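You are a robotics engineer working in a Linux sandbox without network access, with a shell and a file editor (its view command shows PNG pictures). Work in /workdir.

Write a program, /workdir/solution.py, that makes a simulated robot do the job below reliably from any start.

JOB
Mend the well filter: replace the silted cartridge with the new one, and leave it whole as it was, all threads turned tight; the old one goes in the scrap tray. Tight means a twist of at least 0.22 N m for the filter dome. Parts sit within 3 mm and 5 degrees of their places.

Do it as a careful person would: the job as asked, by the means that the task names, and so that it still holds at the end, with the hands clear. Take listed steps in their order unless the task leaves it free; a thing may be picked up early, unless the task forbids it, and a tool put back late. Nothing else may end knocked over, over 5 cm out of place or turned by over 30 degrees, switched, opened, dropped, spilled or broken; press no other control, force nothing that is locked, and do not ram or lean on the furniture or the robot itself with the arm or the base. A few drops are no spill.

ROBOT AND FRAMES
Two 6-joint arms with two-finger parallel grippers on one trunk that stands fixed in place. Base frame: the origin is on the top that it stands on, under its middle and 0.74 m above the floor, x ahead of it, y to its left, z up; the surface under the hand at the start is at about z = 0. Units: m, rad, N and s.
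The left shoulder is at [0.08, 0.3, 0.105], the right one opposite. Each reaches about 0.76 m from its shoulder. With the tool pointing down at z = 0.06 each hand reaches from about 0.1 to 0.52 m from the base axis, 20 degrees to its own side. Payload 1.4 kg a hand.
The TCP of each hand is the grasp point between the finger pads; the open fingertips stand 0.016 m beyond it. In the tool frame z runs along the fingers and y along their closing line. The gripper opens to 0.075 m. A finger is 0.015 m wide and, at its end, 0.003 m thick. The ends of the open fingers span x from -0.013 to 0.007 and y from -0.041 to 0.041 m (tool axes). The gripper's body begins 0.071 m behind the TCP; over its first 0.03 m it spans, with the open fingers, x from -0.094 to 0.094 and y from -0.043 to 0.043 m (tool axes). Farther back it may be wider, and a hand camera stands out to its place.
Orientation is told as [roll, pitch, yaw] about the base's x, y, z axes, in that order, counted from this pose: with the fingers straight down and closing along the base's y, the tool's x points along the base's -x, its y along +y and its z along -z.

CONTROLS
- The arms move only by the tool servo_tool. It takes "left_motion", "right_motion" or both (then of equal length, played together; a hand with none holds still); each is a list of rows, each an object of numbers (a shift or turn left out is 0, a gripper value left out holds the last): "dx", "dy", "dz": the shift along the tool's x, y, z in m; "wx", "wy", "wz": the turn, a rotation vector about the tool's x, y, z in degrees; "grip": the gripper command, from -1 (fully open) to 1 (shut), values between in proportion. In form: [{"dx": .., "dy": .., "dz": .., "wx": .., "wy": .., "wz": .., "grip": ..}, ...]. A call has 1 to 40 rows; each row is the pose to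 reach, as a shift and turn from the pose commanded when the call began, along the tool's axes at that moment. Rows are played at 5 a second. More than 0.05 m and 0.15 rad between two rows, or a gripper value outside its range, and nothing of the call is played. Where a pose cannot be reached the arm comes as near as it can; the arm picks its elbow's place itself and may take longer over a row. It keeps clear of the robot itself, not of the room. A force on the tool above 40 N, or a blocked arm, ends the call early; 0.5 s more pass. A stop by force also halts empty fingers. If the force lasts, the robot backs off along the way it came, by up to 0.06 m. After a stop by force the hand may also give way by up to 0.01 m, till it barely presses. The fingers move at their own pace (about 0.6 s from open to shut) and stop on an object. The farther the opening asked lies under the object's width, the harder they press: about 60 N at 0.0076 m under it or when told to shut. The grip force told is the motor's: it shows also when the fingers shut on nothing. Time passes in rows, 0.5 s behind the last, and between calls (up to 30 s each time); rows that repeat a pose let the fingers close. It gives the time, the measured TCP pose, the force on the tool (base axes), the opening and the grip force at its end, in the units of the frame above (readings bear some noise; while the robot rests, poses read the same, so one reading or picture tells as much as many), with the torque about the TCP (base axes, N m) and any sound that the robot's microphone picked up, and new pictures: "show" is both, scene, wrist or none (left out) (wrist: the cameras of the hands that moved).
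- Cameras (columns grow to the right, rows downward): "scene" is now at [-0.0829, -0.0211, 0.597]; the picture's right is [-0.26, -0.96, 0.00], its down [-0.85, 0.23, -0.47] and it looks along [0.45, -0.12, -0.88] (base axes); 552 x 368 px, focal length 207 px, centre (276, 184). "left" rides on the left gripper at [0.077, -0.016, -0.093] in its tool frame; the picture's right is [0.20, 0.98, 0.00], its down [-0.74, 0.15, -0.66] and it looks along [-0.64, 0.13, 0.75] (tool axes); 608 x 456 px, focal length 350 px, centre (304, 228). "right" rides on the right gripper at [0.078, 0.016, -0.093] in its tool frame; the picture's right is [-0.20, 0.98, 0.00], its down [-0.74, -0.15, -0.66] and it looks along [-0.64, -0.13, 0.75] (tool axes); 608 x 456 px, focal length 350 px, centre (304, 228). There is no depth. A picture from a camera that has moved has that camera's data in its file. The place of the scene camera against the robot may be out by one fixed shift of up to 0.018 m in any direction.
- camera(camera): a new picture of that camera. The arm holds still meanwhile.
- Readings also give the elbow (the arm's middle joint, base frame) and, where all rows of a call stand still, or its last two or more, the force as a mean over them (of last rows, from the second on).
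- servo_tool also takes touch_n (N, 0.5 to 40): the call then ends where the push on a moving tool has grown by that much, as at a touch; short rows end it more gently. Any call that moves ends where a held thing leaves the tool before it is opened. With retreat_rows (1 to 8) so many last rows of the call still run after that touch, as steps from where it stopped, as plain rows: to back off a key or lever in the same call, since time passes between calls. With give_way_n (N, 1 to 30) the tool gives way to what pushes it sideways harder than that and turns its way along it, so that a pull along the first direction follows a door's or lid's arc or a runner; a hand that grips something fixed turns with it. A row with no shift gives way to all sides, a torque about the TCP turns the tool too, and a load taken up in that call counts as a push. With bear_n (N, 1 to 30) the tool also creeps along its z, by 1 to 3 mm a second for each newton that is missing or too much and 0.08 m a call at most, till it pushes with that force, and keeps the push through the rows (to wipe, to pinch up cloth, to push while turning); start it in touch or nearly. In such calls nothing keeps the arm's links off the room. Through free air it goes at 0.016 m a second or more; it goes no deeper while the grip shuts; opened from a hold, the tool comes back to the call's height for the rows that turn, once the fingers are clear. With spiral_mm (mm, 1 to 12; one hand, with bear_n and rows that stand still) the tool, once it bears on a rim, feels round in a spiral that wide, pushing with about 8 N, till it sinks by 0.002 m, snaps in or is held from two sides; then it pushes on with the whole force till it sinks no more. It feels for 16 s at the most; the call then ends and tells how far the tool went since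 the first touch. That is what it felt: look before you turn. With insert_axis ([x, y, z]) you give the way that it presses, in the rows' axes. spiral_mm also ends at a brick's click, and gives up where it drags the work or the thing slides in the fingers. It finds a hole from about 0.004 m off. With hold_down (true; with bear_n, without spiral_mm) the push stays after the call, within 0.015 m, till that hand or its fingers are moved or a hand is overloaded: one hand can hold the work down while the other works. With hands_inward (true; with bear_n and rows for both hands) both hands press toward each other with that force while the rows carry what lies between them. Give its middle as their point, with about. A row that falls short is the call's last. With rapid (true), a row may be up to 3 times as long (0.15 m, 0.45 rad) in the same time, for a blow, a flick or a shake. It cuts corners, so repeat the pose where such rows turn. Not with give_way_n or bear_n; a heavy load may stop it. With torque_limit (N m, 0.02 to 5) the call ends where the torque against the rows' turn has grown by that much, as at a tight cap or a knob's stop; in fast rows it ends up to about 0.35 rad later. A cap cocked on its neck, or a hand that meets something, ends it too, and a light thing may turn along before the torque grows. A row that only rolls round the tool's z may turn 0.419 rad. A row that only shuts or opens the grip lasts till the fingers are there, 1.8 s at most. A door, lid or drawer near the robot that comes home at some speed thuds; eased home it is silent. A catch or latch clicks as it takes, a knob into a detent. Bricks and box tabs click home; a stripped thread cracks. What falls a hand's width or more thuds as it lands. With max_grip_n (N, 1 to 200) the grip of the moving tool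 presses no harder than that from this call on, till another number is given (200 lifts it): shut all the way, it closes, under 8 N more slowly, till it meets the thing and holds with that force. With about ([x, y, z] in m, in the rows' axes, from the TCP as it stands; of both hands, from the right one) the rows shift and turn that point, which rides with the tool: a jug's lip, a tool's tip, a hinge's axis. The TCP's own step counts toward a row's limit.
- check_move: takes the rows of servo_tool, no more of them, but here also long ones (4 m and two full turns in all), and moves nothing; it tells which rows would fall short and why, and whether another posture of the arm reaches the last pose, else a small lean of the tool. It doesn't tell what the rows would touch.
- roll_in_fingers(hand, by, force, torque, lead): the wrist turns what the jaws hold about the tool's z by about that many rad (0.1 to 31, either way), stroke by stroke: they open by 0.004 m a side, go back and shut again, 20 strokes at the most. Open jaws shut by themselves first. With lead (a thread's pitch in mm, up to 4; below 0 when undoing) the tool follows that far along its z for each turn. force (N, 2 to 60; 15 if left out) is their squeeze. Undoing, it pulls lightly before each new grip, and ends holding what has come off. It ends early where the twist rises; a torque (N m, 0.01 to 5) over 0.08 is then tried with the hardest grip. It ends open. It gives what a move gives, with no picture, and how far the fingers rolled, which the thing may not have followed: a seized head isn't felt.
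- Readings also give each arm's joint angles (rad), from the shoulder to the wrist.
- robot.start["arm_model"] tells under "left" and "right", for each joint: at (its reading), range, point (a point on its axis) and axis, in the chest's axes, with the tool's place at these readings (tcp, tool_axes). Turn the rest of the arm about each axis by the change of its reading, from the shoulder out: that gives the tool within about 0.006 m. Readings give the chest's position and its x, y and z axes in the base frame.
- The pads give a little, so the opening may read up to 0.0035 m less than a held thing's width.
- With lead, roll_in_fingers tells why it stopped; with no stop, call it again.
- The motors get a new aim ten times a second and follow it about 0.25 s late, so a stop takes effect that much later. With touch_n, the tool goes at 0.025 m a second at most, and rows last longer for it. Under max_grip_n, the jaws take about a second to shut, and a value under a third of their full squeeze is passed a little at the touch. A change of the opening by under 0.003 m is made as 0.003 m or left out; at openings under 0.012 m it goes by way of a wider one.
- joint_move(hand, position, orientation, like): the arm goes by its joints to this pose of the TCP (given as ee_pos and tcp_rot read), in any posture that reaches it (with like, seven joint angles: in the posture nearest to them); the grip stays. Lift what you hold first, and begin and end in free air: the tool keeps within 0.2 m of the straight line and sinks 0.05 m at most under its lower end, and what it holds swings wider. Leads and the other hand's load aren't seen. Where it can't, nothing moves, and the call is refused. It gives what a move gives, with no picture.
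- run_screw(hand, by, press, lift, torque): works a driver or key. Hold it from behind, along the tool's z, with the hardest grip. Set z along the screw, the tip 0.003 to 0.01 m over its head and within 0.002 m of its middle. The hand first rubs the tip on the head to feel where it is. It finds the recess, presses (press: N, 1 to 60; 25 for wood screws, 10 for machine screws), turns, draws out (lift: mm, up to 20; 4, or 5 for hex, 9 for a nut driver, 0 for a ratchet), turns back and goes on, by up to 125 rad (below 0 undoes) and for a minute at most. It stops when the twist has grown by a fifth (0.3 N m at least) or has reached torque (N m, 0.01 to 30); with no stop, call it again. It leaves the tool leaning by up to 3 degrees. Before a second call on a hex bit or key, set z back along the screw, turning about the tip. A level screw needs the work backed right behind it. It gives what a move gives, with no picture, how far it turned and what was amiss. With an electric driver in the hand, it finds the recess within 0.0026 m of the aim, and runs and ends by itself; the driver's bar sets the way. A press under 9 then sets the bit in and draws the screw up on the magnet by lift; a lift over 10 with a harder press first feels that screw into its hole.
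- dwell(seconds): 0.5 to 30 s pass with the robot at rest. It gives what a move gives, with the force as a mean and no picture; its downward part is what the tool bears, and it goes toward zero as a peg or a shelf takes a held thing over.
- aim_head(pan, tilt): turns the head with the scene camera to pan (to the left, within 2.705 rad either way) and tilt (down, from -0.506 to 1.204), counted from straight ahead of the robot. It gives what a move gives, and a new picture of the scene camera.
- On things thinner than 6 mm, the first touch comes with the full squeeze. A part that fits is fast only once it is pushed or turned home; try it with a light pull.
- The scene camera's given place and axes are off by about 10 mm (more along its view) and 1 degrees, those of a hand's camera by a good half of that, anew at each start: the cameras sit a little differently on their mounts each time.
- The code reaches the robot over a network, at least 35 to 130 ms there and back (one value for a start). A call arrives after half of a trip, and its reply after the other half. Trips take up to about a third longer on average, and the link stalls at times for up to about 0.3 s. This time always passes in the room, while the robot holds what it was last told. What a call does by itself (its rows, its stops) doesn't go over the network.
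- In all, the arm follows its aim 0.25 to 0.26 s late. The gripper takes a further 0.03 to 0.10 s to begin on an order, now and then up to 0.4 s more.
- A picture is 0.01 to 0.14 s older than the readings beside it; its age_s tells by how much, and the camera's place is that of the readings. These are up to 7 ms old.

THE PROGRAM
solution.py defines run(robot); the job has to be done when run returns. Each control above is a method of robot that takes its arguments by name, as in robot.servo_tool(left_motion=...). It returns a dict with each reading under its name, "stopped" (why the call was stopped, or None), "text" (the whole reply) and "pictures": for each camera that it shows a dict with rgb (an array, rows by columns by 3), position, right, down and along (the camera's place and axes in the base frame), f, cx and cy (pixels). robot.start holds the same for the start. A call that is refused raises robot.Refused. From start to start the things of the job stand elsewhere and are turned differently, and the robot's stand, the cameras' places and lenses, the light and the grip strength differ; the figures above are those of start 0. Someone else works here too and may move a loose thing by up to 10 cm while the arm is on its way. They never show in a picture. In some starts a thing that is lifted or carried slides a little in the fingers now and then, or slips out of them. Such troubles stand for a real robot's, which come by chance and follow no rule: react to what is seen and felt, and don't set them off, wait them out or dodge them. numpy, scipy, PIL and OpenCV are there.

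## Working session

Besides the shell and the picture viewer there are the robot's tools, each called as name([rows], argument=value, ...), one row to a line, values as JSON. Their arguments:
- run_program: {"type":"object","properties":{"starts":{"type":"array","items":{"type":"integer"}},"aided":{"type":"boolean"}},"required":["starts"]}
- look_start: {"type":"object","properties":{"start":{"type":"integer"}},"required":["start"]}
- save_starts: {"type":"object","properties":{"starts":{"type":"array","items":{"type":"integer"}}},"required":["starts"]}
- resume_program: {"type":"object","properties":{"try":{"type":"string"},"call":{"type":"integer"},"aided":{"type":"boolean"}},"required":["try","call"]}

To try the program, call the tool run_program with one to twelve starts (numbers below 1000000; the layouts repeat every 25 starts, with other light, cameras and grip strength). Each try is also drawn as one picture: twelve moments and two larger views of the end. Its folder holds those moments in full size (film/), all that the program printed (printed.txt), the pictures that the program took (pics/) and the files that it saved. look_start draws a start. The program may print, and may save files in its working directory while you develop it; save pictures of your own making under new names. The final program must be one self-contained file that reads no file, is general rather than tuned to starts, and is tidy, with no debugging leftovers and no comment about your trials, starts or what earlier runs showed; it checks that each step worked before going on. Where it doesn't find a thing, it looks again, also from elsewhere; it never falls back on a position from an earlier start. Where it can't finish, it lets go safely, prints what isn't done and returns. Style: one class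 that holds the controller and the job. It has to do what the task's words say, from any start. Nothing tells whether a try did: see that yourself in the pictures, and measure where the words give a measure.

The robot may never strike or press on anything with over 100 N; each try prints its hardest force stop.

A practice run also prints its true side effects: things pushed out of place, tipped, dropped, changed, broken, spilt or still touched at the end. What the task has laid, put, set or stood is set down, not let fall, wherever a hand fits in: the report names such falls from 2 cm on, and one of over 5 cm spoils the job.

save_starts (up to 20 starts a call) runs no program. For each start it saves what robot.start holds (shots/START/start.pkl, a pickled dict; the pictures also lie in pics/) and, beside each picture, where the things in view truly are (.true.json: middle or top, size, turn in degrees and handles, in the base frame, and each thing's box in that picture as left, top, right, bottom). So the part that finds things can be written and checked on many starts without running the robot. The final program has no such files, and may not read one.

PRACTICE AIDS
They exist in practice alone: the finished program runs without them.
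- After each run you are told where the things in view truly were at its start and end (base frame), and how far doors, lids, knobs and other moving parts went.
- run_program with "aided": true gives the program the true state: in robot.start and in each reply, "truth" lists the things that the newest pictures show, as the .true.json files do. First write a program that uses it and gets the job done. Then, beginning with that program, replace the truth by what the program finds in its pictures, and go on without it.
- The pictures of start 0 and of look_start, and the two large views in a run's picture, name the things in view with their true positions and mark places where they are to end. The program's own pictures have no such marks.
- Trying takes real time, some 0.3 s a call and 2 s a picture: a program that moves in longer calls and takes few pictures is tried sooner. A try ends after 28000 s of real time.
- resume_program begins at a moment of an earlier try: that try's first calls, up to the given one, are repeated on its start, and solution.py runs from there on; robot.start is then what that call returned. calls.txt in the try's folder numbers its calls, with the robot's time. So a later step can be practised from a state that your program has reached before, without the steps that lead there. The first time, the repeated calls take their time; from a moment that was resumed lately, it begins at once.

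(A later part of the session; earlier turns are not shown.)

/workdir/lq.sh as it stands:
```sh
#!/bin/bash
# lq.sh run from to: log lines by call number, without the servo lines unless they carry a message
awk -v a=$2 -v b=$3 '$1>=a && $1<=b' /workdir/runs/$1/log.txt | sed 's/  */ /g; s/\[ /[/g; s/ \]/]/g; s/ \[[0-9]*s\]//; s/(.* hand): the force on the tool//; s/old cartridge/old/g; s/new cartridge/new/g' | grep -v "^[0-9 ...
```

run_program(starts=[150,152,153,154,156,157,159,160,164,165,169,172], aided=true)

```text
start 150: the program ran to its end; ended at 776 s after 347 calls; force stops 0; side effects: none; picture: runs/055_start150/film.png
truly, at the start (base frame, m): new cartridge middle [0.073, -0.091, 0.035], turned -170.0 degrees; wire screen middle [0.25, 0.1, 0.071], turned -90.0 degrees; filter dome middle [0.25, 0.1, 0.102], turned -90.0 degrees; scrap top [0.27, -0.29, 0.004], turned -90.0 degrees; scrap tray middle [0.27, -0.29, 0.018], turned -90.0 degrees; leaflet middle [0.568, 0.021, 0.133], turned -106.0 degrees; seal grease box middle [0.665, -0.64, 0.028], turned -75.0 degrees
truly, at the end (base frame, m): new cartridge middle [0.25, 0.101, 0.063], turned -161.0 degrees; wire screen middle [0.25, 0.101, 0.071], turned -29.0 degrees; sealing bung middle [0.545, 0.389, 0.018], turned -116.0 degrees; filter dome middle [0.11, 0.063, 0.049], turned -74.0 degrees; silted cartridge middle [0.268, -0.289, 0.039], turned -122.0 degrees; scrap top [0.27, -0.29, 0.004], turned -90.0 degrees; scrap tray middle [0.27, -0.29, 0.018], turned -90.0 degrees; leaflet middle [0.568, 0.021, 0.133], turned -106.0 degrees
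Trying again, because the screen slipped out of the fingers.
Trying again, because no hand can get at the bung.
Trying again, because no hand can get at the bung.
Trying again, because no hand can get at the bung.
Trying again, because no hand can get at the bung.
Trying again, because no hand can get at the bung.
Stopped, because no hand can get at the bung. Not done: refit the bung, <lambda>, <lambda>, scrap the old cartridge
calls 347 real 2464

start 152: the program ran to its end; ended at 385 s after 217 calls; force stops 0; side effects: none; picture: runs/055_start152/film.png
truly, at the start (base frame, m): new cartridge middle [0.355, -0.348, 0.035], turned 86.0 degrees; wire screen middle [0.212, -0.212, 0.071], turned -45.0 degrees; filter dome middle [0.212, -0.212, 0.102], turned -45.0 degrees; scrap top [0.502, -0.474, 0.004], turned -45.0 degrees; leaflet middle [0.464, -0.139, 0.133], turned -39.0 degrees; scrap tray middle [0.502, -0.474, 0.018], turned -45.0 degrees
truly, at the end (base frame, m): new cartridge middle [0.355, -0.348, 0.035], turned 86.0 degrees; wire screen middle [0.248, -0.441, 0.031], turned -6.0 degrees; sealing bung middle [0.308, -0.654, 0.017], turned -2.0 degrees; filter dome middle [0.143, -0.002, 0.049], turned 73.0 degrees; silted cartridge middle [0.212, -0.212, 0.063], turned -45.0 degrees; scrap top [0.502, -0.474, 0.004], turned -45.0 degrees; scrap tray middle [0.502, -0.474, 0.018], turned -45.0 degrees; leaflet middle [0.464, -0.139, 0.133], turned -39.0 degrees
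Trying again, because the screen slipped out of the fingers.
Trying again, because the tray can't be made out.
Trying again, because the tray can't be made out.
Trying again, because the tray can't be made out.
Trying again, because the tray can't be made out.
Trying again, because the tray can't be made out.
Stopped, because the tray can't be made out. Not done: take out the old cartridge, fit the new cartridge, refit the screen, refit the bung, <lambda>, <lambda>, scrap the old cartridge
calls 217 real 669

start 153: the program ran to its end; ended at 603 s after 258 calls; force stops 0; side effects: none; picture: runs/055_start153/film.png
truly, at the start (base frame, m): wire screen middle [0.212, -0.212, 0.071], turned -45.0 degrees; filter dome middle [0.212, -0.212, 0.102], turned -45.0 degrees; scrap top [0.502, -0.474, 0.004], turned -45.0 degrees; leaflet middle [0.582, -0.171, 0.133], turned -57.0 degrees; scrap tray middle [0.502, -0.474, 0.018], turned -45.0 degrees
truly, at the end (base frame, m): new cartridge middle [0.274, -0.411, 0.035], turned 109.0 degrees; wire screen middle [0.393, -0.254, 0.031], turned -137.0 degrees; sealing bung middle [0.509, -0.349, 0.018], turned -93.0 degrees; filter dome middle [0.144, -0.001, 0.049], turned 74.0 degrees; silted cartridge middle [0.212, -0.212, 0.063], turned -45.0 degrees; scrap top [0.502, -0.474, 0.004], turned -45.0 degrees; scrap tray middle [0.502, -0.474, 0.018], turned -45.0 degrees; leaflet middle [0.582, -0.171, 0.133], turned -57.0 degrees
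Trying again, because the screen slipped out of the fingers.
Trying again, because no hand can take the screen where it has to go.
Trying again, because no hand can take the screen where it has to go.
Trying again, because no hand can take the screen where it has to go.
Trying again, because no hand can take the screen where it has to go.
Stopped, because no hand can take the screen where it has to go. Not done: set the screen aside, take out the old cartridge, fit the new cartridge, refit the screen, refit the bung, <lambda>, <lambda>, scrap the old cartridge
calls 258 real 984

start 154: the program ran to its end; ended at 592 s after 328 calls; force stops 0; side effects: none; picture: runs/055_start154/film.png
truly, at the start (base frame, m): new cartridge middle [0.334, 0.124, 0.035], turned 77.0 degrees; wire screen middle [0.212, 0.212, 0.071], turned 45.0 degrees; filter dome middle [0.212, 0.212, 0.102], turned 45.0 degrees; scrap top [0.474, 0.502, 0.004], turned 45.0 degrees; scrap tray middle [0.474, 0.502, 0.018], turned 45.0 degrees
truly, at the end (base frame, m): new cartridge middle [0.213, 0.212, 0.063], turned -24.0 degrees; wire screen middle [0.213, 0.213, 0.071], turned 44.0 degrees; sealing bung middle [0.213, 0.213, 0.106], turned 44.0 degrees; filter dome middle [0.228, 0.03, 0.049], turned 121.0 degrees; silted cartridge middle [0.442, 0.476, 0.028], turned 117.0 degrees; scrap tray middle [0.474, 0.502, 0.018], turned 45.0 degrees; leaflet middle [-0.015, 0.505, 0.133], turned 48.0 degrees
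Trying again, because the old cartridge slipped out of the fingers.
Trying again, because the new cartridge slipped out of the fingers.
calls 328 real 991

start 156: the program ran to its end; ended at 996 s after 525 calls; force stops 1, the hardest at 41 N; side effects: none; picture: runs/055_start156/film.png
truly, at the start (base frame, m): new cartridge middle [0.474, -0.278, 0.035], turned 120.0 degrees; wire screen middle [0.247, -0.177, 0.071], turned -45.0 degrees; filter dome middle [0.247, -0.177, 0.102], turned -45.0 degrees; scrap top [0.537, -0.438, 0.004], turned -45.0 degrees; scrap tray middle [0.537, -0.438, 0.018], turned -45.0 degrees; leaflet middle [0.486, 0.008, 0.133], turned -41.0 degrees
truly, at the end (base frame, m): new cartridge middle [0.239, -0.177, 0.08], turned 116.0 degrees; wire screen middle [0.179, 0.006, 0.031], turned -11.0 degrees; sealing bung middle [0.179, 0.005, 0.066], turned -11.0 degrees; filter dome middle [0.33, -0.374, 0.049], turned -13.0 degrees; silted cartridge middle [0.492, -0.422, 0.039], turned 172.0 degrees; scrap tray middle [0.537, -0.438, 0.018], turned -45.0 degrees; leaflet middle [0.486, 0.008, 0.133], turned -41.0 degrees
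Trying again, because the old cartridge slipped out of the fingers.
Trying again, because no hand can take the old cartridge where it has to go.
Trying again, because the old cartridge isn't where it was set down.
Trying again, because the new cartridge slipped out of the fingers.
Trying again, because the new cartridge isn't where it was set down.
Trying again, because the new cartridge is nowhere to be seen.
Trying again, because the new cartridge is nowhere to be seen.
Trying again, because the new cartridge is nowhere to be seen.
Stopped, because the new cartridge is nowhere to be seen. Not done: fit the new cartridge, refit the screen, refit the bung, <lambda>, <lambda>, scrap the old cartridge
calls 525 real 1651

start 157: the program ran to its end; ended at 720 s after 375 calls; force stops 2, the hardest at 40 N; side effects: none; picture: runs/055_start157/film.png
truly, at the start (base frame, m): new cartridge middle [0.256, -0.377, 0.035], turned 35.0 degrees; wire screen middle [0.247, -0.177, 0.071], turned -45.0 degrees; filter dome middle [0.247, -0.177, 0.102], turned -45.0 degrees; scrap tray middle [0.537, -0.438, 0.018], turned -45.0 degrees; leaflet middle [0.612, -0.146, 0.133], turned -45.0 degrees
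truly, at the end (base frame, m): new cartridge middle [0.248, -0.177, 0.063], turned 89.0 degrees; wire screen middle [0.248, -0.177, 0.071], turned -159.0 degrees; sealing bung middle [0.249, -0.177, 0.106], turned -74.0 degrees; filter dome middle [0.359, -0.319, 0.049], turned -2.0 degrees; silted cartridge middle [0.493, -0.422, 0.039], turned -94.0 degrees; scrap tray middle [0.537, -0.438, 0.018], turned -45.0 degrees; leaflet middle [0.612, -0.146, 0.133], turned -45.0 degrees
Trying again, because the screen slipped out of the fingers.
Trying again, because no hand can take the screen where it has to go.
calls 375 real 1106

start 159: the program ran to its end; ended at 449 s after 253 calls; force stops 0; side effects: none; picture: runs/055_start159/film.png
truly, at the start (base frame, m): new cartridge middle [0.445, -0.256, 0.035], turned 63.0 degrees; wire screen middle [0.247, -0.177, 0.071], turned -45.0 degrees; filter dome middle [0.247, -0.177, 0.102], turned -45.0 degrees; scrap tray middle [0.537, -0.438, 0.018], turned -45.0 degrees; leaflet middle [0.534, -0.073, 0.133], turned -58.0 degrees
truly, at the end (base frame, m): wire screen middle [0.249, -0.176, 0.071], turned -44.0 degrees; sealing bung middle [0.249, -0.176, 0.106], turned -44.0 degrees; filter dome middle [0.317, -0.361, 0.049], turned -11.0 degrees; silted cartridge middle [0.489, -0.421, 0.039], turned -94.0 degrees; scrap tray middle [0.537, -0.438, 0.018], turned -45.0 degrees; leaflet middle [0.534, -0.073, 0.133], turned -58.0 degrees
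Trying again, because the screen slipped out of the fingers.
calls 253 real 756

start 160: the program ran to its end; ended at 560 s after 327 calls; force stops 0; side effects: none; picture: runs/055_start160/film.png
truly, at the start (base frame, m): new cartridge middle [0.386, -0.152, 0.035], turned -138.0 degrees; wire screen middle [0.283, -0.212, 0.071], turned -45.0 degrees; filter dome middle [0.283, -0.212, 0.102], turned -40.0 degrees; scrap top [0.429, -0.431, 0.004], turned -54.0 degrees; scrap tray middle [0.429, -0.431, 0.018], turned -54.0 degrees; leaflet middle [0.555, -0.002, 0.133], turned -45.0 degrees
truly, at the end (base frame, m): new cartridge middle [0.392, -0.17, 0.035], turned -154.0 degrees; wire screen middle [0.283, -0.212, 0.071], turned -45.0 degrees; sealing bung middle [0.283, -0.212, 0.106], turned -45.0 degrees; filter dome middle [0.431, -0.109, 0.038], turned 71.0 degrees; silted cartridge middle [0.283, -0.212, 0.063], turned -45.0 degrees; scrap top [0.429, -0.431, 0.004], turned -54.0 degrees; scrap tray middle [0.429, -0.431, 0.018], turned -54.0 degrees; leaflet middle [0.555, -0.002, 0.133], turned -45.0 degrees
Trying again, because the dome slipped out of the fingers.
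Trying again, because the dome couldn't be taken.
Trying again, because the dome couldn't be taken.
Trying again, because the dome couldn't be taken.
Trying again, because the dome couldn't be taken.
Stopped, because the dome couldn't be taken. Not done: set the dome aside, set the screen aside, take out the old cartridge, fit the new cartridge, refit the screen, refit the bung, <lambda>, <lambda>, scrap the old cartridge
calls 327 real 943

start 164: the program ran to its end; ended at 250 s after 129 calls; force stops 0; side effects: none; picture: runs/055_start164/film.png
truly, at the start (base frame, m): new cartridge middle [0.239, -0.369, 0.035], turned 46.0 degrees; wire screen middle [0.247, -0.177, 0.071], turned -45.0 degrees; filter dome middle [0.247, -0.177, 0.102], turned -45.0 degrees; scrap tray middle [0.537, -0.438, 0.018], turned -45.0 degrees; leaflet middle [0.584, -0.111, 0.133], turned -37.0 degrees
truly, at the end (base frame, m): new cartridge middle [0.239, -0.369, 0.035], turned 46.0 degrees; wire screen middle [0.247, -0.177, 0.071], turned -45.0 degrees; sealing bung middle [0.247, -0.177, 0.106], turned -45.0 degrees; filter dome middle [0.523, -0.586, 0.037], turned 28.0 degrees; silted cartridge middle [0.247, -0.177, 0.063], turned -45.0 degrees; scrap top [0.538, -0.438, 0.004], turned -45.0 degrees; scrap tray middle [0.538, -0.438, 0.018], turned -45.0 degrees; leaflet middle [0.584, -0.111, 0.133], turned -37.0 degrees
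Trying again, because the dome slipped out of the fingers.
Trying again, because no hand can take the dome where it has to go.
Trying again, because no hand can get at the dome.
Trying again, because no hand can get at the dome.
Trying again, because no hand can get at the dome.
Stopped, because no hand can get at the dome. Not done: set the dome aside, set the screen aside, take out the old cartridge, fit the new cartridge, refit the screen, refit the bung, <lambda>, <lambda>, scrap the old cartridge
calls 129 real 449

start 165: the program ran to its end; ended at 442 s after 264 calls; force stops 0; side effects: none; picture: runs/055_start165/film.png
truly, at the start (base frame, m): new cartridge middle [0.319, 0.386, 0.035], turned 40.0 degrees; wire screen middle [0.389, 0.318, 0.071], turned -135.0 degrees; sealing bung middle [0.389, 0.318, 0.106], turned -135.0 degrees; filter dome middle [0.389, 0.318, 0.102], turned -135.0 degrees; silted cartridge middle [0.389, 0.318, 0.063], turned -135.0 degrees; scrap top [0.214, 0.1, 0.004], turned 126.0 degrees; scrap tray middle [0.214, 0.1, 0.018], turned 126.0 degrees; leaflet middle [0.569, 0.02, 0.133], turned -148.0 degrees
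truly, at the end (base frame, m): new cartridge middle [0.389, 0.318, 0.063], turned 43.0 degrees; wire screen middle [0.389, 0.317, 0.071], turned -155.0 degrees; sealing bung middle [0.389, 0.318, 0.106], turned -155.0 degrees; filter dome middle [0.501, 0.233, 0.049], turned -9.0 degrees; silted cartridge middle [0.21, 0.102, 0.039], turned 168.0 degrees; scrap tray middle [0.214, 0.1, 0.018], turned 126.0 degrees; leaflet middle [0.569, 0.02, 0.133], turned -148.0 degrees
Trying again, because the screen slipped out of the fingers.
calls 264 real 716

start 169: the program ran to its end; ended at 436 s after 258 calls; force stops 0; side effects: none; picture: runs/055_start169/film.png
truly, at the start (base frame, m): new cartridge middle [0.377, -0.293, 0.035], turned 62.0 degrees; wire screen middle [0.247, -0.177, 0.071], turned -45.0 degrees; filter dome middle [0.247, -0.177, 0.102], turned -45.0 degrees; scrap top [0.537, -0.438, 0.004], turned -45.0 degrees; scrap tray middle [0.537, -0.438, 0.018], turned -45.0 degrees; leaflet middle [0.544, -0.06, 0.133], turned -47.0 degrees
truly, at the end (base frame, m): wire screen middle [0.248, -0.177, 0.071], turned -16.0 degrees; sealing bung middle [0.248, -0.176, 0.106], turned -14.0 degrees; filter dome middle [0.165, 0.048, 0.049], turned 72.0 degrees; silted cartridge middle [0.493, -0.421, 0.039], turned -91.0 degrees; scrap tray middle [0.537, -0.438, 0.018], turned -45.0 degrees; leaflet middle [0.544, -0.06, 0.133], turned -47.0 degrees
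Trying again, because the screen slipped out of the fingers.
calls 258 real 801

start 172: the program ran to its end; ended at 788 s after 326 calls; force stops 0; side effects: none; picture: runs/055_start172/film.png
truly, at the start (base frame, m): new cartridge middle [0.324, 0.051, 0.035], turned 137.0 degrees; wire screen middle [0.2, 0.15, 0.071], turned -90.0 degrees; filter dome middle [0.2, 0.15, 0.102], turned -90.0 degrees; scrap top [0.22, -0.24, 0.004], turned -90.0 degrees; leaflet middle [0.517, 0.148, 0.133], turned -79.0 degrees; scrap tray middle [0.22, -0.24, 0.018], turned -90.0 degrees; seal grease box middle [0.615, -0.59, 0.028], turned -75.0 degrees
truly, at the end (base frame, m): new cartridge middle [0.383, -0.062, 0.024], turned 118.0 degrees; wire screen middle [0.3, 0.411, 0.031], turned -17.0 degrees; sealing bung middle [0.3, 0.41, 0.066], turned -17.0 degrees; silted cartridge middle [0.209, -0.021, 0.035], turned 88.0 degrees; scrap top [0.22, -0.24, 0.004], turned -90.0 degrees; leaflet middle [0.517, 0.148, 0.133], turned -79.0 degrees; scrap tray middle [0.22, -0.24, 0.018], turned -90.0 degrees; seal grease box middle [0.615, -0.59, 0.028], turned -75.0 degrees
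Trying again, because the old cartridge slipped out of the fingers.
Trying again, because the old cartridge can't be brought to its place.
Trying again, because a pose is out of the arm's reach.
Trying again, because there is no clear way for the arm.
Trying again, because there is no clear way to a place of rest.
Trying again, because there is no clear way to a place of rest.
Trying again, because there is no clear way to a place of rest.
Trying again, because there is no clear way to a place of rest.
Trying again, because there is no clear way to a place of rest.
Trying again, because there is no clear way to a place of rest.
Stopped, because the new cartridge slipped out of the fingers. Not done: fit the new cartridge, refit the screen, refit the bung, <lambda>, <lambda>, scrap the old cartridge
calls 326 real 1276
```

```bash
cd /workdir; for f in runs/0[0-5]*_start*/printed.txt; do d=$(dirname $f); if grep -q "slipped" $f && ! grep -q "^0 drops" $d/log.txt 2>/dev/null; then echo "$d: $(grep slipped $f | cut -c1-70 | tr '\n' ' ') | $(grep -c . $f) $(grep Stopped $f | cut -c1-60)"; fi; done; ls runs | cut -c1-3 | uniq -c | tr '\n' ' '
```

```text
runs/024_start46: Stopped because the screen slipped out. Not done: refit_screen, refit_  | 2 Stopped because the screen slipped out. Not done: refit_scre
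runs/027_start71: Trying again, because the screen slipped out of the fingers.  | 6 Stopped, because no hand can take the screen where it has to
runs/031_start101: Trying again, because the dome slipped out of the fingers.  | 6 Stopped, because no hand can take the dome where it has to g
runs/032_start127: Trying again, because the old cartridge slipped out of the fingers. Trying again, because the dome slipped out of the fingers.  | 5 Stopped, because the dome's rib couldn't be gripped. Not don
runs/032_start141: Trying again, because the dome slipped out of the fingers.  | 3 Stopped, because the dome's rib couldn't be gripped. Not don
runs/033_start128: Trying again, because the dome slipped out of the fingers.  | 2 
runs/039_start213: Trying again, because the old cartridge slipped out of the fingers.  | 6 Stopped, because no hand can take the old cartridge where it
runs/040_start211: Trying again, because the dome slipped out of the fingers. Trying again, because the dome slipped out of the fingers.  | 3 
runs/040_start216: Trying again, because the screen slipped out of the fingers.  | 6 Stopped, because the screen couldn't be taken. Not done: set
runs/043_start277: Trying again, because the dome slipped out of the fingers.  | 3 
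runs/043_start280: Trying again, because the old cartridge slipped out of the fingers.  | 6 Stopped, because the old cartridge couldn't be taken. Not do
runs/043_start281: Trying again, because the old cartridge slipped out of the fingers.  | 6 Stopped, because the old cartridge couldn't be taken. Not do
runs/044_start281: Trying again, because the old cartridge slipped out of the fingers.  | 2 
runs/053_start294: Trying again, because the dome slipped out of the fingers.  | 2 
      1 002       1 004       1 005       1 006       1 007       1 008       1 009       6 010       1 011       1 012       1 013       1 014       1 015       2 016       8 017       1 018       1 019       1 020       1 021       1 022       1 023      12 024       1 025       1 026      12 027      12 028       1 029       1 030      12 031      12 032      12 033      12 034       3 036       1 037       1 038      12 039      12 040      12 041      12 042      12 043       1 044       1 045      12 046       1 047       1 048       1 049       1 050       1 051       1 052      12 053      12 054      12 055 
```

```bash
cd /workdir && for r in 031_start101 032_start127 032_start141 033_start128 040_start211 043_start277 053_start294; do echo "== $r"; grep -n -B5 -m1 "FREE_HAND" runs/$r/log.txt | sed 's/  */ /g' | cut -c1-190; done
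```

```text
== 031_start101
125-94 t=195 r n=7 touch_n=10 [ -0.3 0.6 159.7] yaw 49 tilt 19.0 F [4 2 3] Mz -0.04 w 0.0749 
126-95 t=196 r n=1 [ 0.1 -0.1 159.3] yaw 47 tilt 19.1 F [-2 -2 0] Mz 0.04 w 0.0749 
127-96 t=197 r n=4 max_grip_n=200 [ -0.1 0.4 159.1] yaw 47 tilt 19.2 F [-1 -3 0] Mz 0.13 w 0.0125 
128-97 t=199 r n=4 [ -0.9 -0.2 170.2] yaw 47 tilt 19.1 F [-3 -2 -4] Mz 0.03 w 0.0125 <dome err[ 0.2 -0.5 -0.2] tilt 0.1/0 dyaw -1 true 92>
129-98 t=201 r n=5 [ -1. 0.1 181.4] yaw 47 tilt 19.1 F [0 0 0] Mz 0.0 w 0.0 <dome err[-0.9 -0.1 22. ] tilt 0.2/0 dyaw 0 true 91> stopped in row 5 (right hand): the held thing left the tool; 
130:98 FREE_HAND [266s]
== 032_start127
217-155 t=306 r n=1 [ 0.2 0.3 86.2] yaw 62 tilt 10.2 F [3 1 1] Mz -0.06 w 0.0751 
218-156 t=309 r n=4 max_grip_n=45 [ 0.6 0.5 86.1] yaw 62 tilt 10.4 F [ 0 1 -1] Mz -0.02 w 0.047 
219-157 t=310 r n=4 [ 0.6 0.3 98.4] yaw 62 tilt 10.2 F [-3 -1 -4] Mz -0.04 w 0.047 <old err[-1.7 -0.3 0.3] tilt 0.4/0>
220-158 t=312 r n=4 [ -0. 0.3 109.8] yaw 62 tilt 10.1 F [ 2 0 -3] Mz -0.04 w 0.047 <old err[-1.3 -0.4 0.8] tilt 0.5/0>
221-159 t=314 r n=5 [ 1.4 -0.5 122.4] yaw 62 tilt 10.6 F [0 1 0] Mz 0.0 w 0.0 <old err[ 0.3 -0.1 36.4] tilt 0.1/0> stopped in row 5 (right hand): the held thing left the tool; the commanded 
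222:159 FREE_HAND [460s]
== 032_start141
350-251 t=442 l n=1 [-141.3 -21.1 97.2] yaw -78 tilt 19.2 F [ 0 -4 2] Mz 0.05 w 0.0749 
351-252 t=444 l n=4 max_grip_n=200 [-142.3 -21.5 97.2] yaw -78 tilt 19.2 F [0 0 1] Mz 0.06 w 0.0125 
352-253 t=445 l n=3 [-143.5 -21.4 105. ] yaw -79 tilt 19.1 F [ 0 0 -5] Mz -0.05 w 0.0125 <dome err[-0.4 0. -0.8] tilt 0.2/0 dyaw -1 true 13>
353-254 t=446 l n=3 [-141.8 -21.7 113.2] yaw -78 tilt 19.3 F [-3 3 -4] Mz 0.07 w 0.0125 <dome err[ 0.3 -0.4 -0.6] tilt 0.1/0 dyaw -1 true 13>
354-255 t=448 l n=3 [-142.7 -21. 121.7] yaw -78 tilt 19.4 F [ 0 -1 0] Mz 0.01 w 0.0 <dome err[ 0.6 7.2 23.9] tilt 0.2/0 dyaw -3 true 15> stopped in row 3 (left hand): the held thing left the
355:255 FREE_HAND [615s]
== 033_start128
127-90 t=189 r n=4 max_grip_n=200 [ -0.2 -1. 158.8] yaw 32 tilt 22.4 F [2 2 3] Mz -0.07 w 0.0126 the left forearm leant on something, up to 4 N
128-91 t=190 r n=4 [ -0.3 -1.7 170.4] yaw 32 tilt 22.0 F [-3 -1 -5] Mz -0.02 w 0.0126 <dome err[-1.7 -0.2 0.4] tilt 0.3/0 dyaw 0 true 77> the left forearm leant on something, up to 6 N
129-92 t=192 r n=5 [ -0.6 -0.6 182.4] yaw 33 tilt 22.4 F [-2 1 -5] Mz -0.01 w 0.0126 <dome err[-0.7 -0. 0.4] tilt 0.3/1 dyaw 1 true 77> the left forearm leant on something, up to 5 N
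130-93 t=193 r n=5 [ -0.5 -0.8 193.8] yaw 33 tilt 22.4 F [-2 -1 -6] Mz 0.05 w 0.0126 <dome err[-1.6 -0.2 -0.2] tilt 0.3/1 dyaw 1 true 77> the left forearm leant on something, up to 5 N
131-94 t=195 r n=5 [ 0.9 -0.6 207.8] yaw 32 tilt 22.9 F [0 1 1] Mz 0.01 w 0.0 <dome err[ 1.1 0.3 48.8] tilt 0.7/0 dyaw -15 true 92> the left forearm leant on something, up to 5 N stopped in 
132:94 FREE_HAND [427s]
== 040_start211
130-91 t=192 r n=4 [ -1.8 0.2 185.7] yaw 37 tilt 21.7 F [-3 -2 -5] Mz 0.04 w 0.0124 <dome err[-1.2 0.5 -0.1] tilt 0.7/1 dyaw -0 true 83>
131-92 t=193 r n=4 [ -0.7 -0.6 197.3] yaw 36 tilt 21.7 F [-3 -2 -6] Mz 0.04 w 0.0124 <dome err[-1. -1.3 -0.6] tilt 0.6/1 dyaw -0 true 83>
132-93 t=194 r n=4 [ -1.9 -0.3 209. ] yaw 37 tilt 21.5 F [-3 -2 -6] Mz 0.05 w 0.0124 <dome err[-1.4 -0.1 -0.8] tilt 0.8/1 dyaw -0 true 83>
133-94 t=196 r n=4 [ 0.3 -0.4 218.1] yaw 36 tilt 21.2 F [-4 -1 -6] Mz 0.03 w 0.0124 <dome err[-1.4 -1.3 -0.7] tilt 1.0/1 dyaw -0 true 83>
134-95 t=198 r n=5 [ -0.7 -1.2 231.9] yaw 36 tilt 21.7 F [1 0 0] Mz 0.04 w 0.0 <dome err[-1.9 -1. 73. ] tilt 0.5/0 dyaw -8 true 91> stopped in row 5 (right hand): the held thing left the too
135:95 FREE_HAND [338s]
== 043_start277
179-125 PARK screen @[112.5 135.5 0. ] [444s]
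180-125 BRING screen @[112.5 135.5 0. ] [444s]
181-126 inhand screen 0.2 slid [-0.3 -0.6 -0.9] -0.0 was now 
182-126 travel -> False
183-126 travel -> False
184:126 FREE_HAND [453s]
== 053_start294
132-94 LIFT dome @[ 235.6 -175.1 61.9] filter [302s]
133-95 t=199 r n=5 [ 1.7 0.5 163.9] yaw 50 tilt 18.8 F [-4 -2 -5] Mz -0.16 w 0.0124 
134-95 comes_off -> True
135-96 t=201 r n=4 [ 1.4 -0.8 174.2] yaw 50 tilt 19.2 F [-4 -2 -6] Mz -0.11 w 0.0124 
136-97 t=203 r n=5 [ 0.9 0.8 187.9] yaw 50 tilt 18.6 F [0 0 0] Mz -0.01 w 0.0 stopped in row 5 (right hand): the held thing left the tool; the commanded pose is now the measured one
137:97 FREE_HAND [312s]
```

```bash
cd /workdir && ./lq.sh 055_start152 140 175 170 | head -70
```

```text
140 GRASP screen @[276.1 -369.8 28.2]
147 BRING screen @[254.3 -414.3 0.]
148 inhand screen 0.22 slid [0. 0. 0.] 0.0 was err[0.2 -0.7 0.5] tilt 90.1/90 now err[0.2 -0.7 0.5] tilt 90.1/90
150 inhand screen 0.22 slid [0. 0. 0.] 0.0 was err[-0.4 -0.6 -2.1] tilt 0.9/0 now err[-0.4 -0.6 -2.1] tilt 0.9/0
158 LET_GO screen @[254.3 -414.3 0.] None
163 t=313 r n=2 [13.5 -223.8 96.8] yaw -15 tilt 52.0 F [0 -1 -4] Mz -0.1 w 0.0751 right hand out of reach, approached as far as the arm can: row 2 (row 2: the arm would m
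164 search screen 0 hand 0.84 [30.8 -228.3 0.] 0
164 fit True {'filter': 0.0, 'screen': 0.69} tool [-0.4 -0.1 0.6] moved [1.7 0.7 -0.] err[-3.1 1.5 -0.5] tilt 0.0/0
164 ===== take_out_the_old_cartridge
164 SCRAP_PLACE
165 t=315 r n=15 [11.5 -223.1 96.5] yaw -15 tilt 51.6 F [1 1 -4] Mz -0.1 w 0.0751 right hand out of reach, approached as far as the arm can: row 1 (row 1: the arm would m
165 travel -> False
165 FIND tray
166 search tray 0 scene 0.68 [268.8 -246.5 0.] 138
167 t=318 r n=15 [11.6 -223.2 96.9] yaw -15 tilt 51.6 F [1 1 -3] Mz -0.1 w 0.0751 right hand out of reach, approached as far as the arm can: row 1 (row 1: the arm would m
167 travel -> False
167 FIND tray
168 search tray 0 scene 0.68 [268.8 -246.5 0.] 138
169 t=321 r n=15 [11.8 -223.2 97.] yaw -15 tilt 51.7 F [1 2 -1] Mz -0.08 w 0.0751 right hand out of reach, approached as far as the arm can: row 1 (row 1: the arm would m
169 travel -> False
169 FIND tray
170 search tray 0 scene 0.68 [268.8 -246.5 0.] 138
170 FREE_HAND
172 t=325 r n=2 [11.9 -223.3 97.3] yaw -15 tilt 51.7 F [0 1 -1] Mz -0.04 w 0.0751 right hand out of reach, approached as far as the arm can: row 1 (row 1: the arm would m
172 SCRAP_PLACE
173 t=326 r n=15 [11.9 -223.3 97.3] yaw -15 tilt 51.7 F [1 1 0] Mz -0.09 w 0.0751 right hand out of reach, approached as far as the arm can: row 1 (row 1: the arm would m
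173 travel -> False
173 FIND tray
174 search tray 0 scene 0.68 [268.8 -246.5 0.] 138
175 t=329 r n=15 [11.9 -223.3 97.4] yaw -15 tilt 51.7 F [2 0 -1] Mz -0.12 w 0.0751 right hand out of reach, approached as far as the arm can: row 1 (row 1: the arm would 
175 travel -> False
175 FIND tray
```

```bash
cd /workdir && grep -m3 "out of reach" runs/055_start152/log.txt | cut -c1-400; grep "^15[5-9]\|^16[0-3]" runs/055_start152/log.txt | cut -c1-200; echo; ./lq.sh 055_start153 118 200 150 | grep -v "search\|fit " | head -70
```

```text
163   t=313 r n=2 [  13.5 -223.8   96.8] yaw -15 tilt 52.0 F [ 0 -1 -4] Mz -0.1 w 0.0751  right hand out of reach, approached as far as the arm can: row 2 (row 2: the arm would meet the robot's body; short by 0.01 m and 0.0 rad)
165   t=315 r n=15 [  11.5 -223.1   96.5] yaw -15 tilt 51.6 F [ 1  1 -4] Mz -0.1 w 0.0751  right hand out of reach, approached as far as the arm can: row 1 (row 1: the arm would meet the robot's body; short by 0.016 m and 0.0 rad)
167   t=318 r n=15 [  11.6 -223.2   96.9] yaw -15 tilt 51.6 F [ 1  1 -3] Mz -0.1 w 0.0751  right hand out of reach, approached as far as the arm can: row 1 (row 1: the arm would meet the robot's body; short by 0.015 m and 0.0 rad)
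155   t=302 r n=2 [  28.2 -225.3   68.4] yaw -15 tilt 50.4 F [-2  2 -4] Mz -0.06 w 0.0551  <scre err[ 0.2 -0.4 -1.7] tilt 0.1/1>
156   t=304 r n=3 touch_n=10 [  27.8 -225.2   58. ] yaw -15 tilt 50.3 F [-2  2 -3] Mz -0.07 w 0.0551  <scre err[-0.2 -0.2 -2.1] tilt 0.1/1>
157   t=305 r n=3 touch_n=10 [  29.  -226.6   52.4] yaw -15 tilt 50.2 F [-1  0  4] Mz -0.03 w 0.0551  <scre err[-0.  -0.7 -2.8] tilt 0.1/1>
158   t=306 r n=5 bear_n=8 [  35.7 -228.5   46.5] yaw -15 tilt 52.2 F [-4  0  9] Mz 0.06 w 0.0551  <scre err[ 0.3  0.1 -4.6] tilt 2.0/1>
158 bear -> 0.006
158 LET_GO screen @[ 254.3 -414.3    0. ] None [534s]
159   t=308 r n=2 [  33.6 -227.6   42.7] yaw -15 tilt 51.7 F [-1 -1  2] Mz 0.06 w 0.0751 
160   t=309 r n=5 [  33.3 -227.6   55.1] yaw -15 tilt 51.4 F [ 0  0 -4] Mz 0.0 w 0.0751 
161   t=311 r n=5 [  32.6 -227.6   70. ] yaw -15 tilt 51.6 F [ 1  1 -3] Mz 0.0 w 0.0751 
162   t=312 r n=5 [  33.7 -227.8   81.9] yaw -15 tilt 51.8 F [-1  0 -3] Mz -0.01 w 0.0751 
163   t=313 r n=2 [  13.5 -223.8   96.8] yaw -15 tilt 52.0 F [ 0 -1 -4] Mz -0.1 w 0.0751  right hand out of reach, approached as far as the arm can: row 2 (row 2: the arm would meet the robot's body; 

119 GRASP screen @[226.3 -189.1 90.3]
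130 BRING screen @[367.1 -302.2 0.]
131 inhand screen 0.24 slid [-0.1 -0.6 -0.5] 0.0 was err[-0.6 -0.6 0.] tilt 0.4/0 now err[0. -0.7 0.6] tilt 0.4/0
132 FREE_HAND
134 TRACK_DOWN screen
136 study screen False [0.11, 0.18] [68.5 60.4 28.2] axis [-9.6 2.9 0.] err[33.1 71.8 -72.8] tilt 90.0/61
138 study screen False [0.1, 0.14] [77.6 82.2 28.2] axis [-9. -4.3 0.] err[42.2 93.3 -72.8] tilt 90.0/61
140 study screen False [0.12, 0.17] [104.1 -10.8 28.2] axis [-9.7 -2.6 0.] err[68.7 0.4 -72.8] tilt 90.0/61
140 FIND screen
145 study screen False [0.12, 0.16] [331.5 -223.7 28.2] axis [-0.8 -10. 0.] err[296.5 -212.9 -72.8] tilt 90.0/61
147 study screen False [0.16, 0.12] [319. -137.2 30.] axis [0. 0. 10.] err[284. -125.9 -70.5] tilt 0.0/61
149 study screen False [0.05, 0.12] [306.1 -157. 28.2] axis [-1.3 9.9 0.] err[271.2 -145.3 -72.8] tilt 90.0/61
149 FIND screen
152 study screen False [0.12, 0.13] [346. -158.7 28.2] axis [9.9 1.1 0.] err[311.5 -147.4 -72.8] tilt 90.0/61
154 study screen False [0.11, 0.13] [356.4 -161. 28.2] axis [10. -0.7 0.] err[322. -149.8 -72.8] tilt 90.0/61
156 study screen False [0.08, 0.13] [273.6 -161.8 28.2] axis [7.9 6.1 0.] err[239.1 -150.2 -72.8] tilt 90.0/61
156 FIND screen
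159 study screen False [0.12, 0.15] [59.5 -178. 28.2] axis [-2.4 -9.7 0.] err[24.4 -167.3 -72.8] tilt 90.0/61
161 study screen False [0.11, 0.17] [86.4 -195. 28.2] axis [3.5 -9.4 0.] err[51.7 -184.2 -72.8] tilt 90.0/61
163 study screen False [0.12, 0.2] [37. -198.3 28.2] axis [-4.4 -9. 0.] err[1.9 -187.5 -72.8] tilt 90.0/61
163 FIND screen
168 study screen False [0.1, 0.16] [364.5 -248. 28.2] axis [-0.7 -10. 0.] err[329.6 -237.2 -72.8] tilt 90.0/61
170 study screen False [0.04, 0.14] [355.5 -169.5 28.2] axis [9.8 2.1 0.] err[321.1 -158.2 -72.8] tilt 90.0/61
172 study screen False [0.03, 0.06] [343.8 -268.8 28.2] axis [6.9 7.2 0.] err[309.2 -257.1 -72.8] tilt 90.0/61
172 FIND screen
177 study screen False [0.14, 0.18] [62.8 30.8 28.2] axis [-8.5 -5.2 0.] err[27.5 41.8 -72.8] tilt 90.0/61
179 study screen False [0.1, 0.17] [19.6 58. 28.2] axis [-8.2 -5.7 0.] err[-15.7 69. -72.8] tilt 90.0/61
181 study screen True [0.22, 0.27] [144.3 -41.7 28.2] axis [9.6 -2.9 0.] err[109.8 -32.6 -72.8] tilt 90.0/60
182 parking -> @[283.9 -75.3 0.]
182 HALFWAY screen
183 parking -> @[283.9 -75.3 0.]
183 halfway -> @[268.9 -49.3 28.2]
183 TAKE screen @[268.9 -49.3 28.2]
183 plan -> (right 1.745 -0.291)
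185 study screen True [0.5, 0.3] [178.3 -42.2 30.] axis [0. 0. 10.] err[-2.3 1.2 -0.5] tilt 0.0/180
185 FREE_HAND
187 TRACK_DOWN screen
189 study screen True [0.46, 0.28] [181. -43.9 30.] axis [0. 0. 10.] err[0.3 -0.5 -0.5] tilt 0.0/180
190 parking -> @[283.9 -75.3 0.]
190 HALFWAY screen
191 parking -> @[283.9 -75.3 0.]
191 halfway -> @[355.1 -158.3 28.2]
191 TAKE screen @[355.1 -158.3 28.2]
191 plan -> (right -2.269 1.066)
193 study screen False [0.2, 0.2] [180. -45.7 30.] axis [0. 0. 10.] err[-0.7 -2.3 -0.5] tilt 0.0/180
195 study screen False [0.15, 0.11] [209. -41.9 30.] axis [0. 0. 10.] err[28.4 1.5 -0.5] tilt 0.0/180
197 study screen False [0.17, 0.18] [257.5 -158.2 28.2] axis [8.4 5.4 0.] err[77.3 -114.6 -2.8] tilt 90.0/180
197 FIND screen
198 plan -> (right -1.396 5.376)
200 study screen True [0.45, 0.23] [180. -41.7 30.] axis [0. 0. 10.] err[-0.6 1.7 -0.5] tilt 0.0/180
200 plan -> (right -2.269 1.073)
```

```bash
cd /workdir && ./lq.sh 055_start172 150 330 190 | grep -v "search\|fit " | head -120
```

```text
159 BRING old @[226.5 -187.8 4.]
160 inhand old 0.34 slid [-0.3 0.6 -0.] -0.1 was err[-0.2 -0.7 0.2] tilt 0.6/0 now err[-0.1 -0. 0.4] tilt 0.6/0
161 FREE_HAND
163 TRACK_DOWN old
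166 not_red -> 0.002
168 study old False [0.16, 0.2] [138.3 -51.1 24.] axis [-7.5 -6.6 0.] err[-20.6 -15.4 0.] tilt 90.0/90
170 study old False [0.09, 0.19] [135.9 -53.9 24.] axis [-3.8 -9.2 0.] err[-22.8 -18.3 0.] tilt 90.0/90
172 study old False [0.06, 0.06] [19.5 -18.4 34.4] axis [0. 0. 10.] err[-139. 17.7 11.] tilt 0.0/90
172 FIND old
175 study old True [0.08, 0.52] [157.8 -35.7 24.] axis [-6.7 -7.4 0.] err[-1.2 -0. 0.] tilt 90.0/90
175 SCRAP_PLACE
177 scrap_place -> @[257.9 -171.9 28.]
177 HALFWAY old
178 parking -> @[131.6 -14.9 0.]
178 halfway -> @[97.2 -14.9 24.]
178 TAKE old @[97.2 -14.9 24.]
178 plan -> (left -1.571 0.832)
180 study old True [0.23, 0.56] [155.7 -39.2 24.] axis [-6.8 -7.3 0.] err[-3.3 -3.5 0.] tilt 90.0/90
181 GRASP old @[333.5 107.8 24.]
188 BRING old @[97.2 -14.9 24.]
189 inhand old 0.08 slid [-1.5 1.2 0.1] 16.5 was err[-15.5 -10.1 2.1] tilt 89.9/90 now err[-15.9 -8.9 -4.5] tilt 73.4/90
192 inhand old 0.07 slid [0. 0. 0.] 0.0 was err[13.8 -5.3 -9.7] tilt 89.2/105 now err[13.8 -5.3 -9.7] tilt 89.2/105
200 LET_GO old @[97.2 -14.9 24.] None
205 study old True [0.2, 0.61] [-71.8 -173. 24.] axis [9.8 -2.2 0.] err[1.1 -0.1 0.] tilt 90.0/90
205 HALFWAY old
206 parking -> @[131.6 -14.9 0.]
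206 halfway -> @[131.6 -14.9 0.]
206 TAKE old @[131.6 -14.9 0.]
206 plan -> (right -1.047 2.918)
206 RETIRE
208 CALIBRATE
208 BACK_OFF
225 study old True [0.25, 0.57] [-72.9 -175.2 24.] axis [9.8 -1.9 0.] err[0.1 -2.2 0.] tilt 90.0/90
226 GRASP old @[144.3 -15.5 24.]
235 BRING old @[131.6 -14.9 0.]
236 inhand old 0.19 slid [-2.8 0. 3.3] -1.5 was err[0.2 -2.2 0.6] tilt 89.7/90 now err[-3.8 -1.4 -0.3] tilt 91.2/90
236 FREE_HAND
236 BRING old @[87.4 -4.3 24.]
237 inhand old 0.2 slid [0. -0. 0.1] 0.0 was err[-3.8 -1.4 -0.3] tilt 91.2/90 now err[-3.8 -1.4 -0.4] tilt 91.2/90
239 inhand old 0.21 slid [0. -0.1 -0.2] 0.5 was err[-2.7 -1.7 -0.6] tilt 90.5/89 now err[-2.5 -1.6 -0.6] tilt 90.0/89
245 LET_GO old @[87.4 -4.3 24.] None
249 FREE_HAND
251 TRACK_DOWN old
254 not_red -> 0.000
256 study old True [0.14, 0.5] [-77.8 -178. 24.] axis [-9.9 1.3 0.] err[-6. -5.9 0.] tilt 90.0/90
256 SCRAP_PLACE
258 scrap_place -> @[250.7 -164.1 28.]
258 HALFWAY old
259 parking -> @[191.6 -15.7 0.]
259 halfway -> @[191.6 -15.7 0.]
259 TAKE old @[191.6 -15.7 0.]
259 plan -> (right 0.873 6.153)
261 study old True [0.13, 0.4] [-77.9 -173.4 24.] axis [-9.8 2. 0.] err[-6.1 -1.3 0.] tilt 90.0/90
262 GRASP old @[139.3 -13.9 24.]
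272 BRING old @[191.6 -15.7 0.]
273 inhand old 0.14 slid [0.1 0.6 -5.6] -9.4 was err[-5.3 -1.6 0.7] tilt 90.1/90 now err[-1.5 -1.7 1.3] tilt 80.7/90
275 inhand old 0.25 slid [-0.9 -0. -1.7] -0.5 was err[-2.3 -0.8 3.] tilt 1.1/10 now err[-2.5 -0.9 4.8] tilt 0.9/10
282 t=554 r n=4 touch_n=10 [7.9 -174.7 58.8] yaw 15 tilt 42.7 F [0 -1 1] Mz 0.0 w 0.046 <old err[-1.1 -1.2 3.9] tilt 2.2/8> stopped in row 4  changed by as much as was asked; the commanded p
283 LET_GO old @[191.6 -15.7 0.] None
288 HALFWAY old
289 parking -> @[191.6 -15.7 0.]
289 halfway -> @[191.6 -15.7 0.]
289 TAKE old @[191.6 -15.7 0.]
289 plan -> (right 0.175 1.118)
289 travel -> False
289 travel -> False
289 FREE_HAND
291 TRACK_DOWN old
291 travel -> False
291 RETIRE
291 travel -> False
291 travel -> False
291 travel -> False
291 travel -> False
291 travel -> False
291 FREE_HAND
293 TRACK_DOWN old
293 travel -> False
293 RETIRE
293 travel -> False
293 travel -> False
293 travel -> False
293 travel -> False
293 travel -> False
293 FREE_HAND
295 ===== fit_the_new_cartridge
295 TAKE new @[194. 164.2 28.]
295 plan -> (left 0.175 -0.753)
295 RETIRE
295 travel -> False
295 travel -> False
295 travel -> False
295 travel -> False
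295 travel -> False
295 FREE_HAND
297 TRACK_DOWN new
297 travel -> False
297 RETIRE
297 travel -> False
297 travel -> False
297 travel -> False
297 travel -> False
297 travel -> False
297 FREE_HAND
299 TRACK_DOWN new
299 travel -> False
299 RETIRE
299 travel -> False
299 travel -> False
299 travel -> False
299 travel -> False
299 travel -> False
299 FREE_HAND
301 TRACK_DOWN new
301 travel -> False
301 RETIRE
301 travel -> False
301 travel -> False
301 travel -> False
301 travel -> False
```

```bash
cd /workdir && grep -n "=====\|FREE_HAND" runs/055_start156/log.txt | head -30; awk '/===== fit_the_new/,0' runs/055_start156/log.txt | sed 's/  */ /g; s/\[ /[/g; s/ \]/]/g' | grep -v "search\|fit \|bear ->" | cut -c1-200 | awk '/FREE_HAND/{c++} c==1' | grep -v "^[0-9]* t=.* w 0.07[0-9]* *$" | head -90
```

```text
2:0 ===== survey_the_bench
37:21 ===== unscrew_the_dome
110:77 ===== set_the_dome_aside
159:110 ===== set_the_screen_aside
203:141 ===== take_out_the_old_cartridge
230:158 FREE_HAND [534s]
256:172 FREE_HAND [572s]
275:184 FREE_HAND [599s]
377:246 FREE_HAND [768s]
521:333 FREE_HAND [1025s]
585:376 ===== fit_the_new_cartridge
609:392 FREE_HAND [1164s]
668:430 FREE_HAND [1318s]
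706:453 FREE_HAND [1397s]
744:476 FREE_HAND [1491s]
782:499 FREE_HAND [1586s]
820:522 FREE_HAND [1646s]
392 FREE_HAND [1164s]
394 TRACK_DOWN new cartridge [1166s]
396 study new cartridge True [0.4, 0.32] [125.8 -15.3 34.4] axis [0. 0. 10.] err[25.2 4.1 -15.] tilt 0.0/0
396 TAKE new cartridge @[242. -163.8 28.] [1174s]
396 plan -> (right 0.175 0.375)
398 study new cartridge True [0.34, 0.24] [113. -21. 34.4] axis [0. 0. 10.] err[12.5 -1.6 -15.] tilt 0.0/0
399 GRASP new cartridge @[355. -184.8 58.] [1188s]
405 t=771 r n=4 max_grip_n=45 [111.6 -21.2 58.] yaw 21 tilt 10.4 F [4 3 0] Mz 0.04 w 0.044 
405 LIFT new cartridge @[355. -184.8 0.] None [1202s]
406 t=772 r n=3 [110.2 -21.9 65.5] yaw 22 tilt 10.2 F [1 0 -4] Mz -0.02 w 0.044 <new err[12.1 3.6 -14.5] tilt 0.3/0>
407 t=774 r n=3 [112.5 -21. 74.8] yaw 22 tilt 10.3 F [-1 0 -4] Mz -0.01 w 0.044 <new err[12.5 4.5 -15.3] tilt 0.1/0>
408 t=775 r n=3 [110.6 -21.2 81.1] yaw 22 tilt 10.2 F [2 0 -4] Mz 0.04 w 0.044 <new err[11.5 4.3 -15.] tilt 0.3/0>
408 INSERT new cartridge @[242. -163.8 28.] [1210s]
408 BRING new cartridge @[242. -163.8 28.] [1210s]
409 inhand new cartridge 0.12 slid [5.1 0. -6.9] 3.5 was err[11.5 4.3 -15.] tilt 0.3/0 now err[4.4 1.5 -9.1] tilt 3.8/0
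410 t=779 r n=11 [3.8 1.7 128.3] yaw 37 tilt 14.3 F [5 2 2] Mz -0.07 w 0.044 <new err[4.1 3.2 -9.3] tilt 0.3/4>
411 inhand new cartridge 0.26 slid [4.9 0. -9.] -4.0 was err[4.1 3.2 -9.3] tilt 0.3/4 now err[-0.2 -0. -1.7] tilt 4.3/4
411 bring -> (0.643 shot)
411 LOWER new cartridge @[242. -163.8 28.] 0.643 [1221s]
412 t=781 r n=4 [8.8 8. 116.3] yaw 37 tilt 10.2 F [-4 -3 -3] Mz 0.06 w 0.044 <new err[0.1 -0. -2.] tilt 0.4/0>
413 t=782 r n=2 [9. 7. 116.3] yaw 37 tilt 10.1 F [-1 0 -1] Mz 0.03 w 0.044 <new err[0.3 -1. -1.9] tilt 0.4/0>
414 t=783 r n=2 [8.4 7.7 114.2] yaw 37 tilt 9.5 F [-3 -3 -4] Mz 0.04 w 0.044 <new err[-0.4 -0.4 -1.8] tilt 0.5/1>
415 t=784 r n=2 [8.7 7.2 115.7] yaw 37 tilt 9.5 F [4 2 1] Mz 0.04 w 0.044 <new err[-0.2 -0.9 -1.4] tilt 0.5/1>
416 t=785 r n=4 touch_n=10 [9.5 7.3 104.1] yaw 36 tilt 9.9 F [1 1 2] Mz 0.07 w 0.044 <new err[0.7 -0.7 -2.1] tilt 0.3/0>
417 t=787 r n=4 touch_n=10 [8.5 7.1 93.9] yaw 37 tilt 9.9 F [4 2 1] Mz 0.06 w 0.044 <new err[-0.3 0.1 -1.3] tilt 0.3/0>
418 t=788 r n=4 touch_n=10 [9.8 6.5 82.8] yaw 37 tilt 9.8 F [-1 0 2] Mz -0.09 w 0.044 <new err[0.1 -0.6 -2.3] tilt 0.2/1>
419 t=790 r n=4 touch_n=10 [9.3 7.1 78.7] yaw 37 tilt 9.9 F [-3 -4 1] Mz 0.07 w 0.044 <new err[-0.4 0. -1.5] tilt 0.1/0> stopped in row 4 (right hand): the force on the tool changed by as much as was 
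420 t=791 r n=3 bear_n=8 [9.1 6.8 77.8] yaw 37 tilt 9.8 F [2 0 17] Mz 0.02 w 0.044 <new err[-0.6 -0.3 -2.3] tilt 0.2/0>
421 t=808 r n=3 bear_n=8 spiral_mm=7 [7.5 6. 73.3] yaw 36 tilt 10.6 F [-2 -7 6] Mz -0.14 w 0.0437 <new err[-0.1 -0.1 -2.] tilt 1.6/4> the right tool went since the first touch: [-0.0016, -0.0013, -0.0
421 LET_GO new cartridge @[242. -163.8 28.] filter [1282s]
422 t=814 r n=2 [5.3 5. 73.8] yaw 36 tilt 10.0 F [0 -6 11] Mz -0.08 w 0.0478 
423 t=815 r n=5 [5.6 5. 76.1] yaw 36 tilt 9.9 F [-4 -9 -34] Mz -0.07 w 0.0478 
424 t=816 r n=9 [4.6 4.5 77.7] yaw 37 tilt 9.5 F [-3 -3 -20] Mz 0.13 w 0.0497 stopped in row 3 (right hand): the force on the tool passed its limit at 41 N (the readings are from after the stop); the 
425 t=818 r n=2 [-9.9 -7.1 97.2] yaw 37 tilt 12.2 F [4 4 3] Mz -0.02 w 0.0473 
427 t=821 r n=13 [-13.8 -16.8 106.8] yaw 65 tilt 10.3 F [2 1 2] Mz -0.03 w 0.0473 
429 t=826 r n=18 [-12.7 -0.8 107.2] yaw 8 tilt 11.9 F [4 1 2] Mz 0.07 w 0.0473 
```

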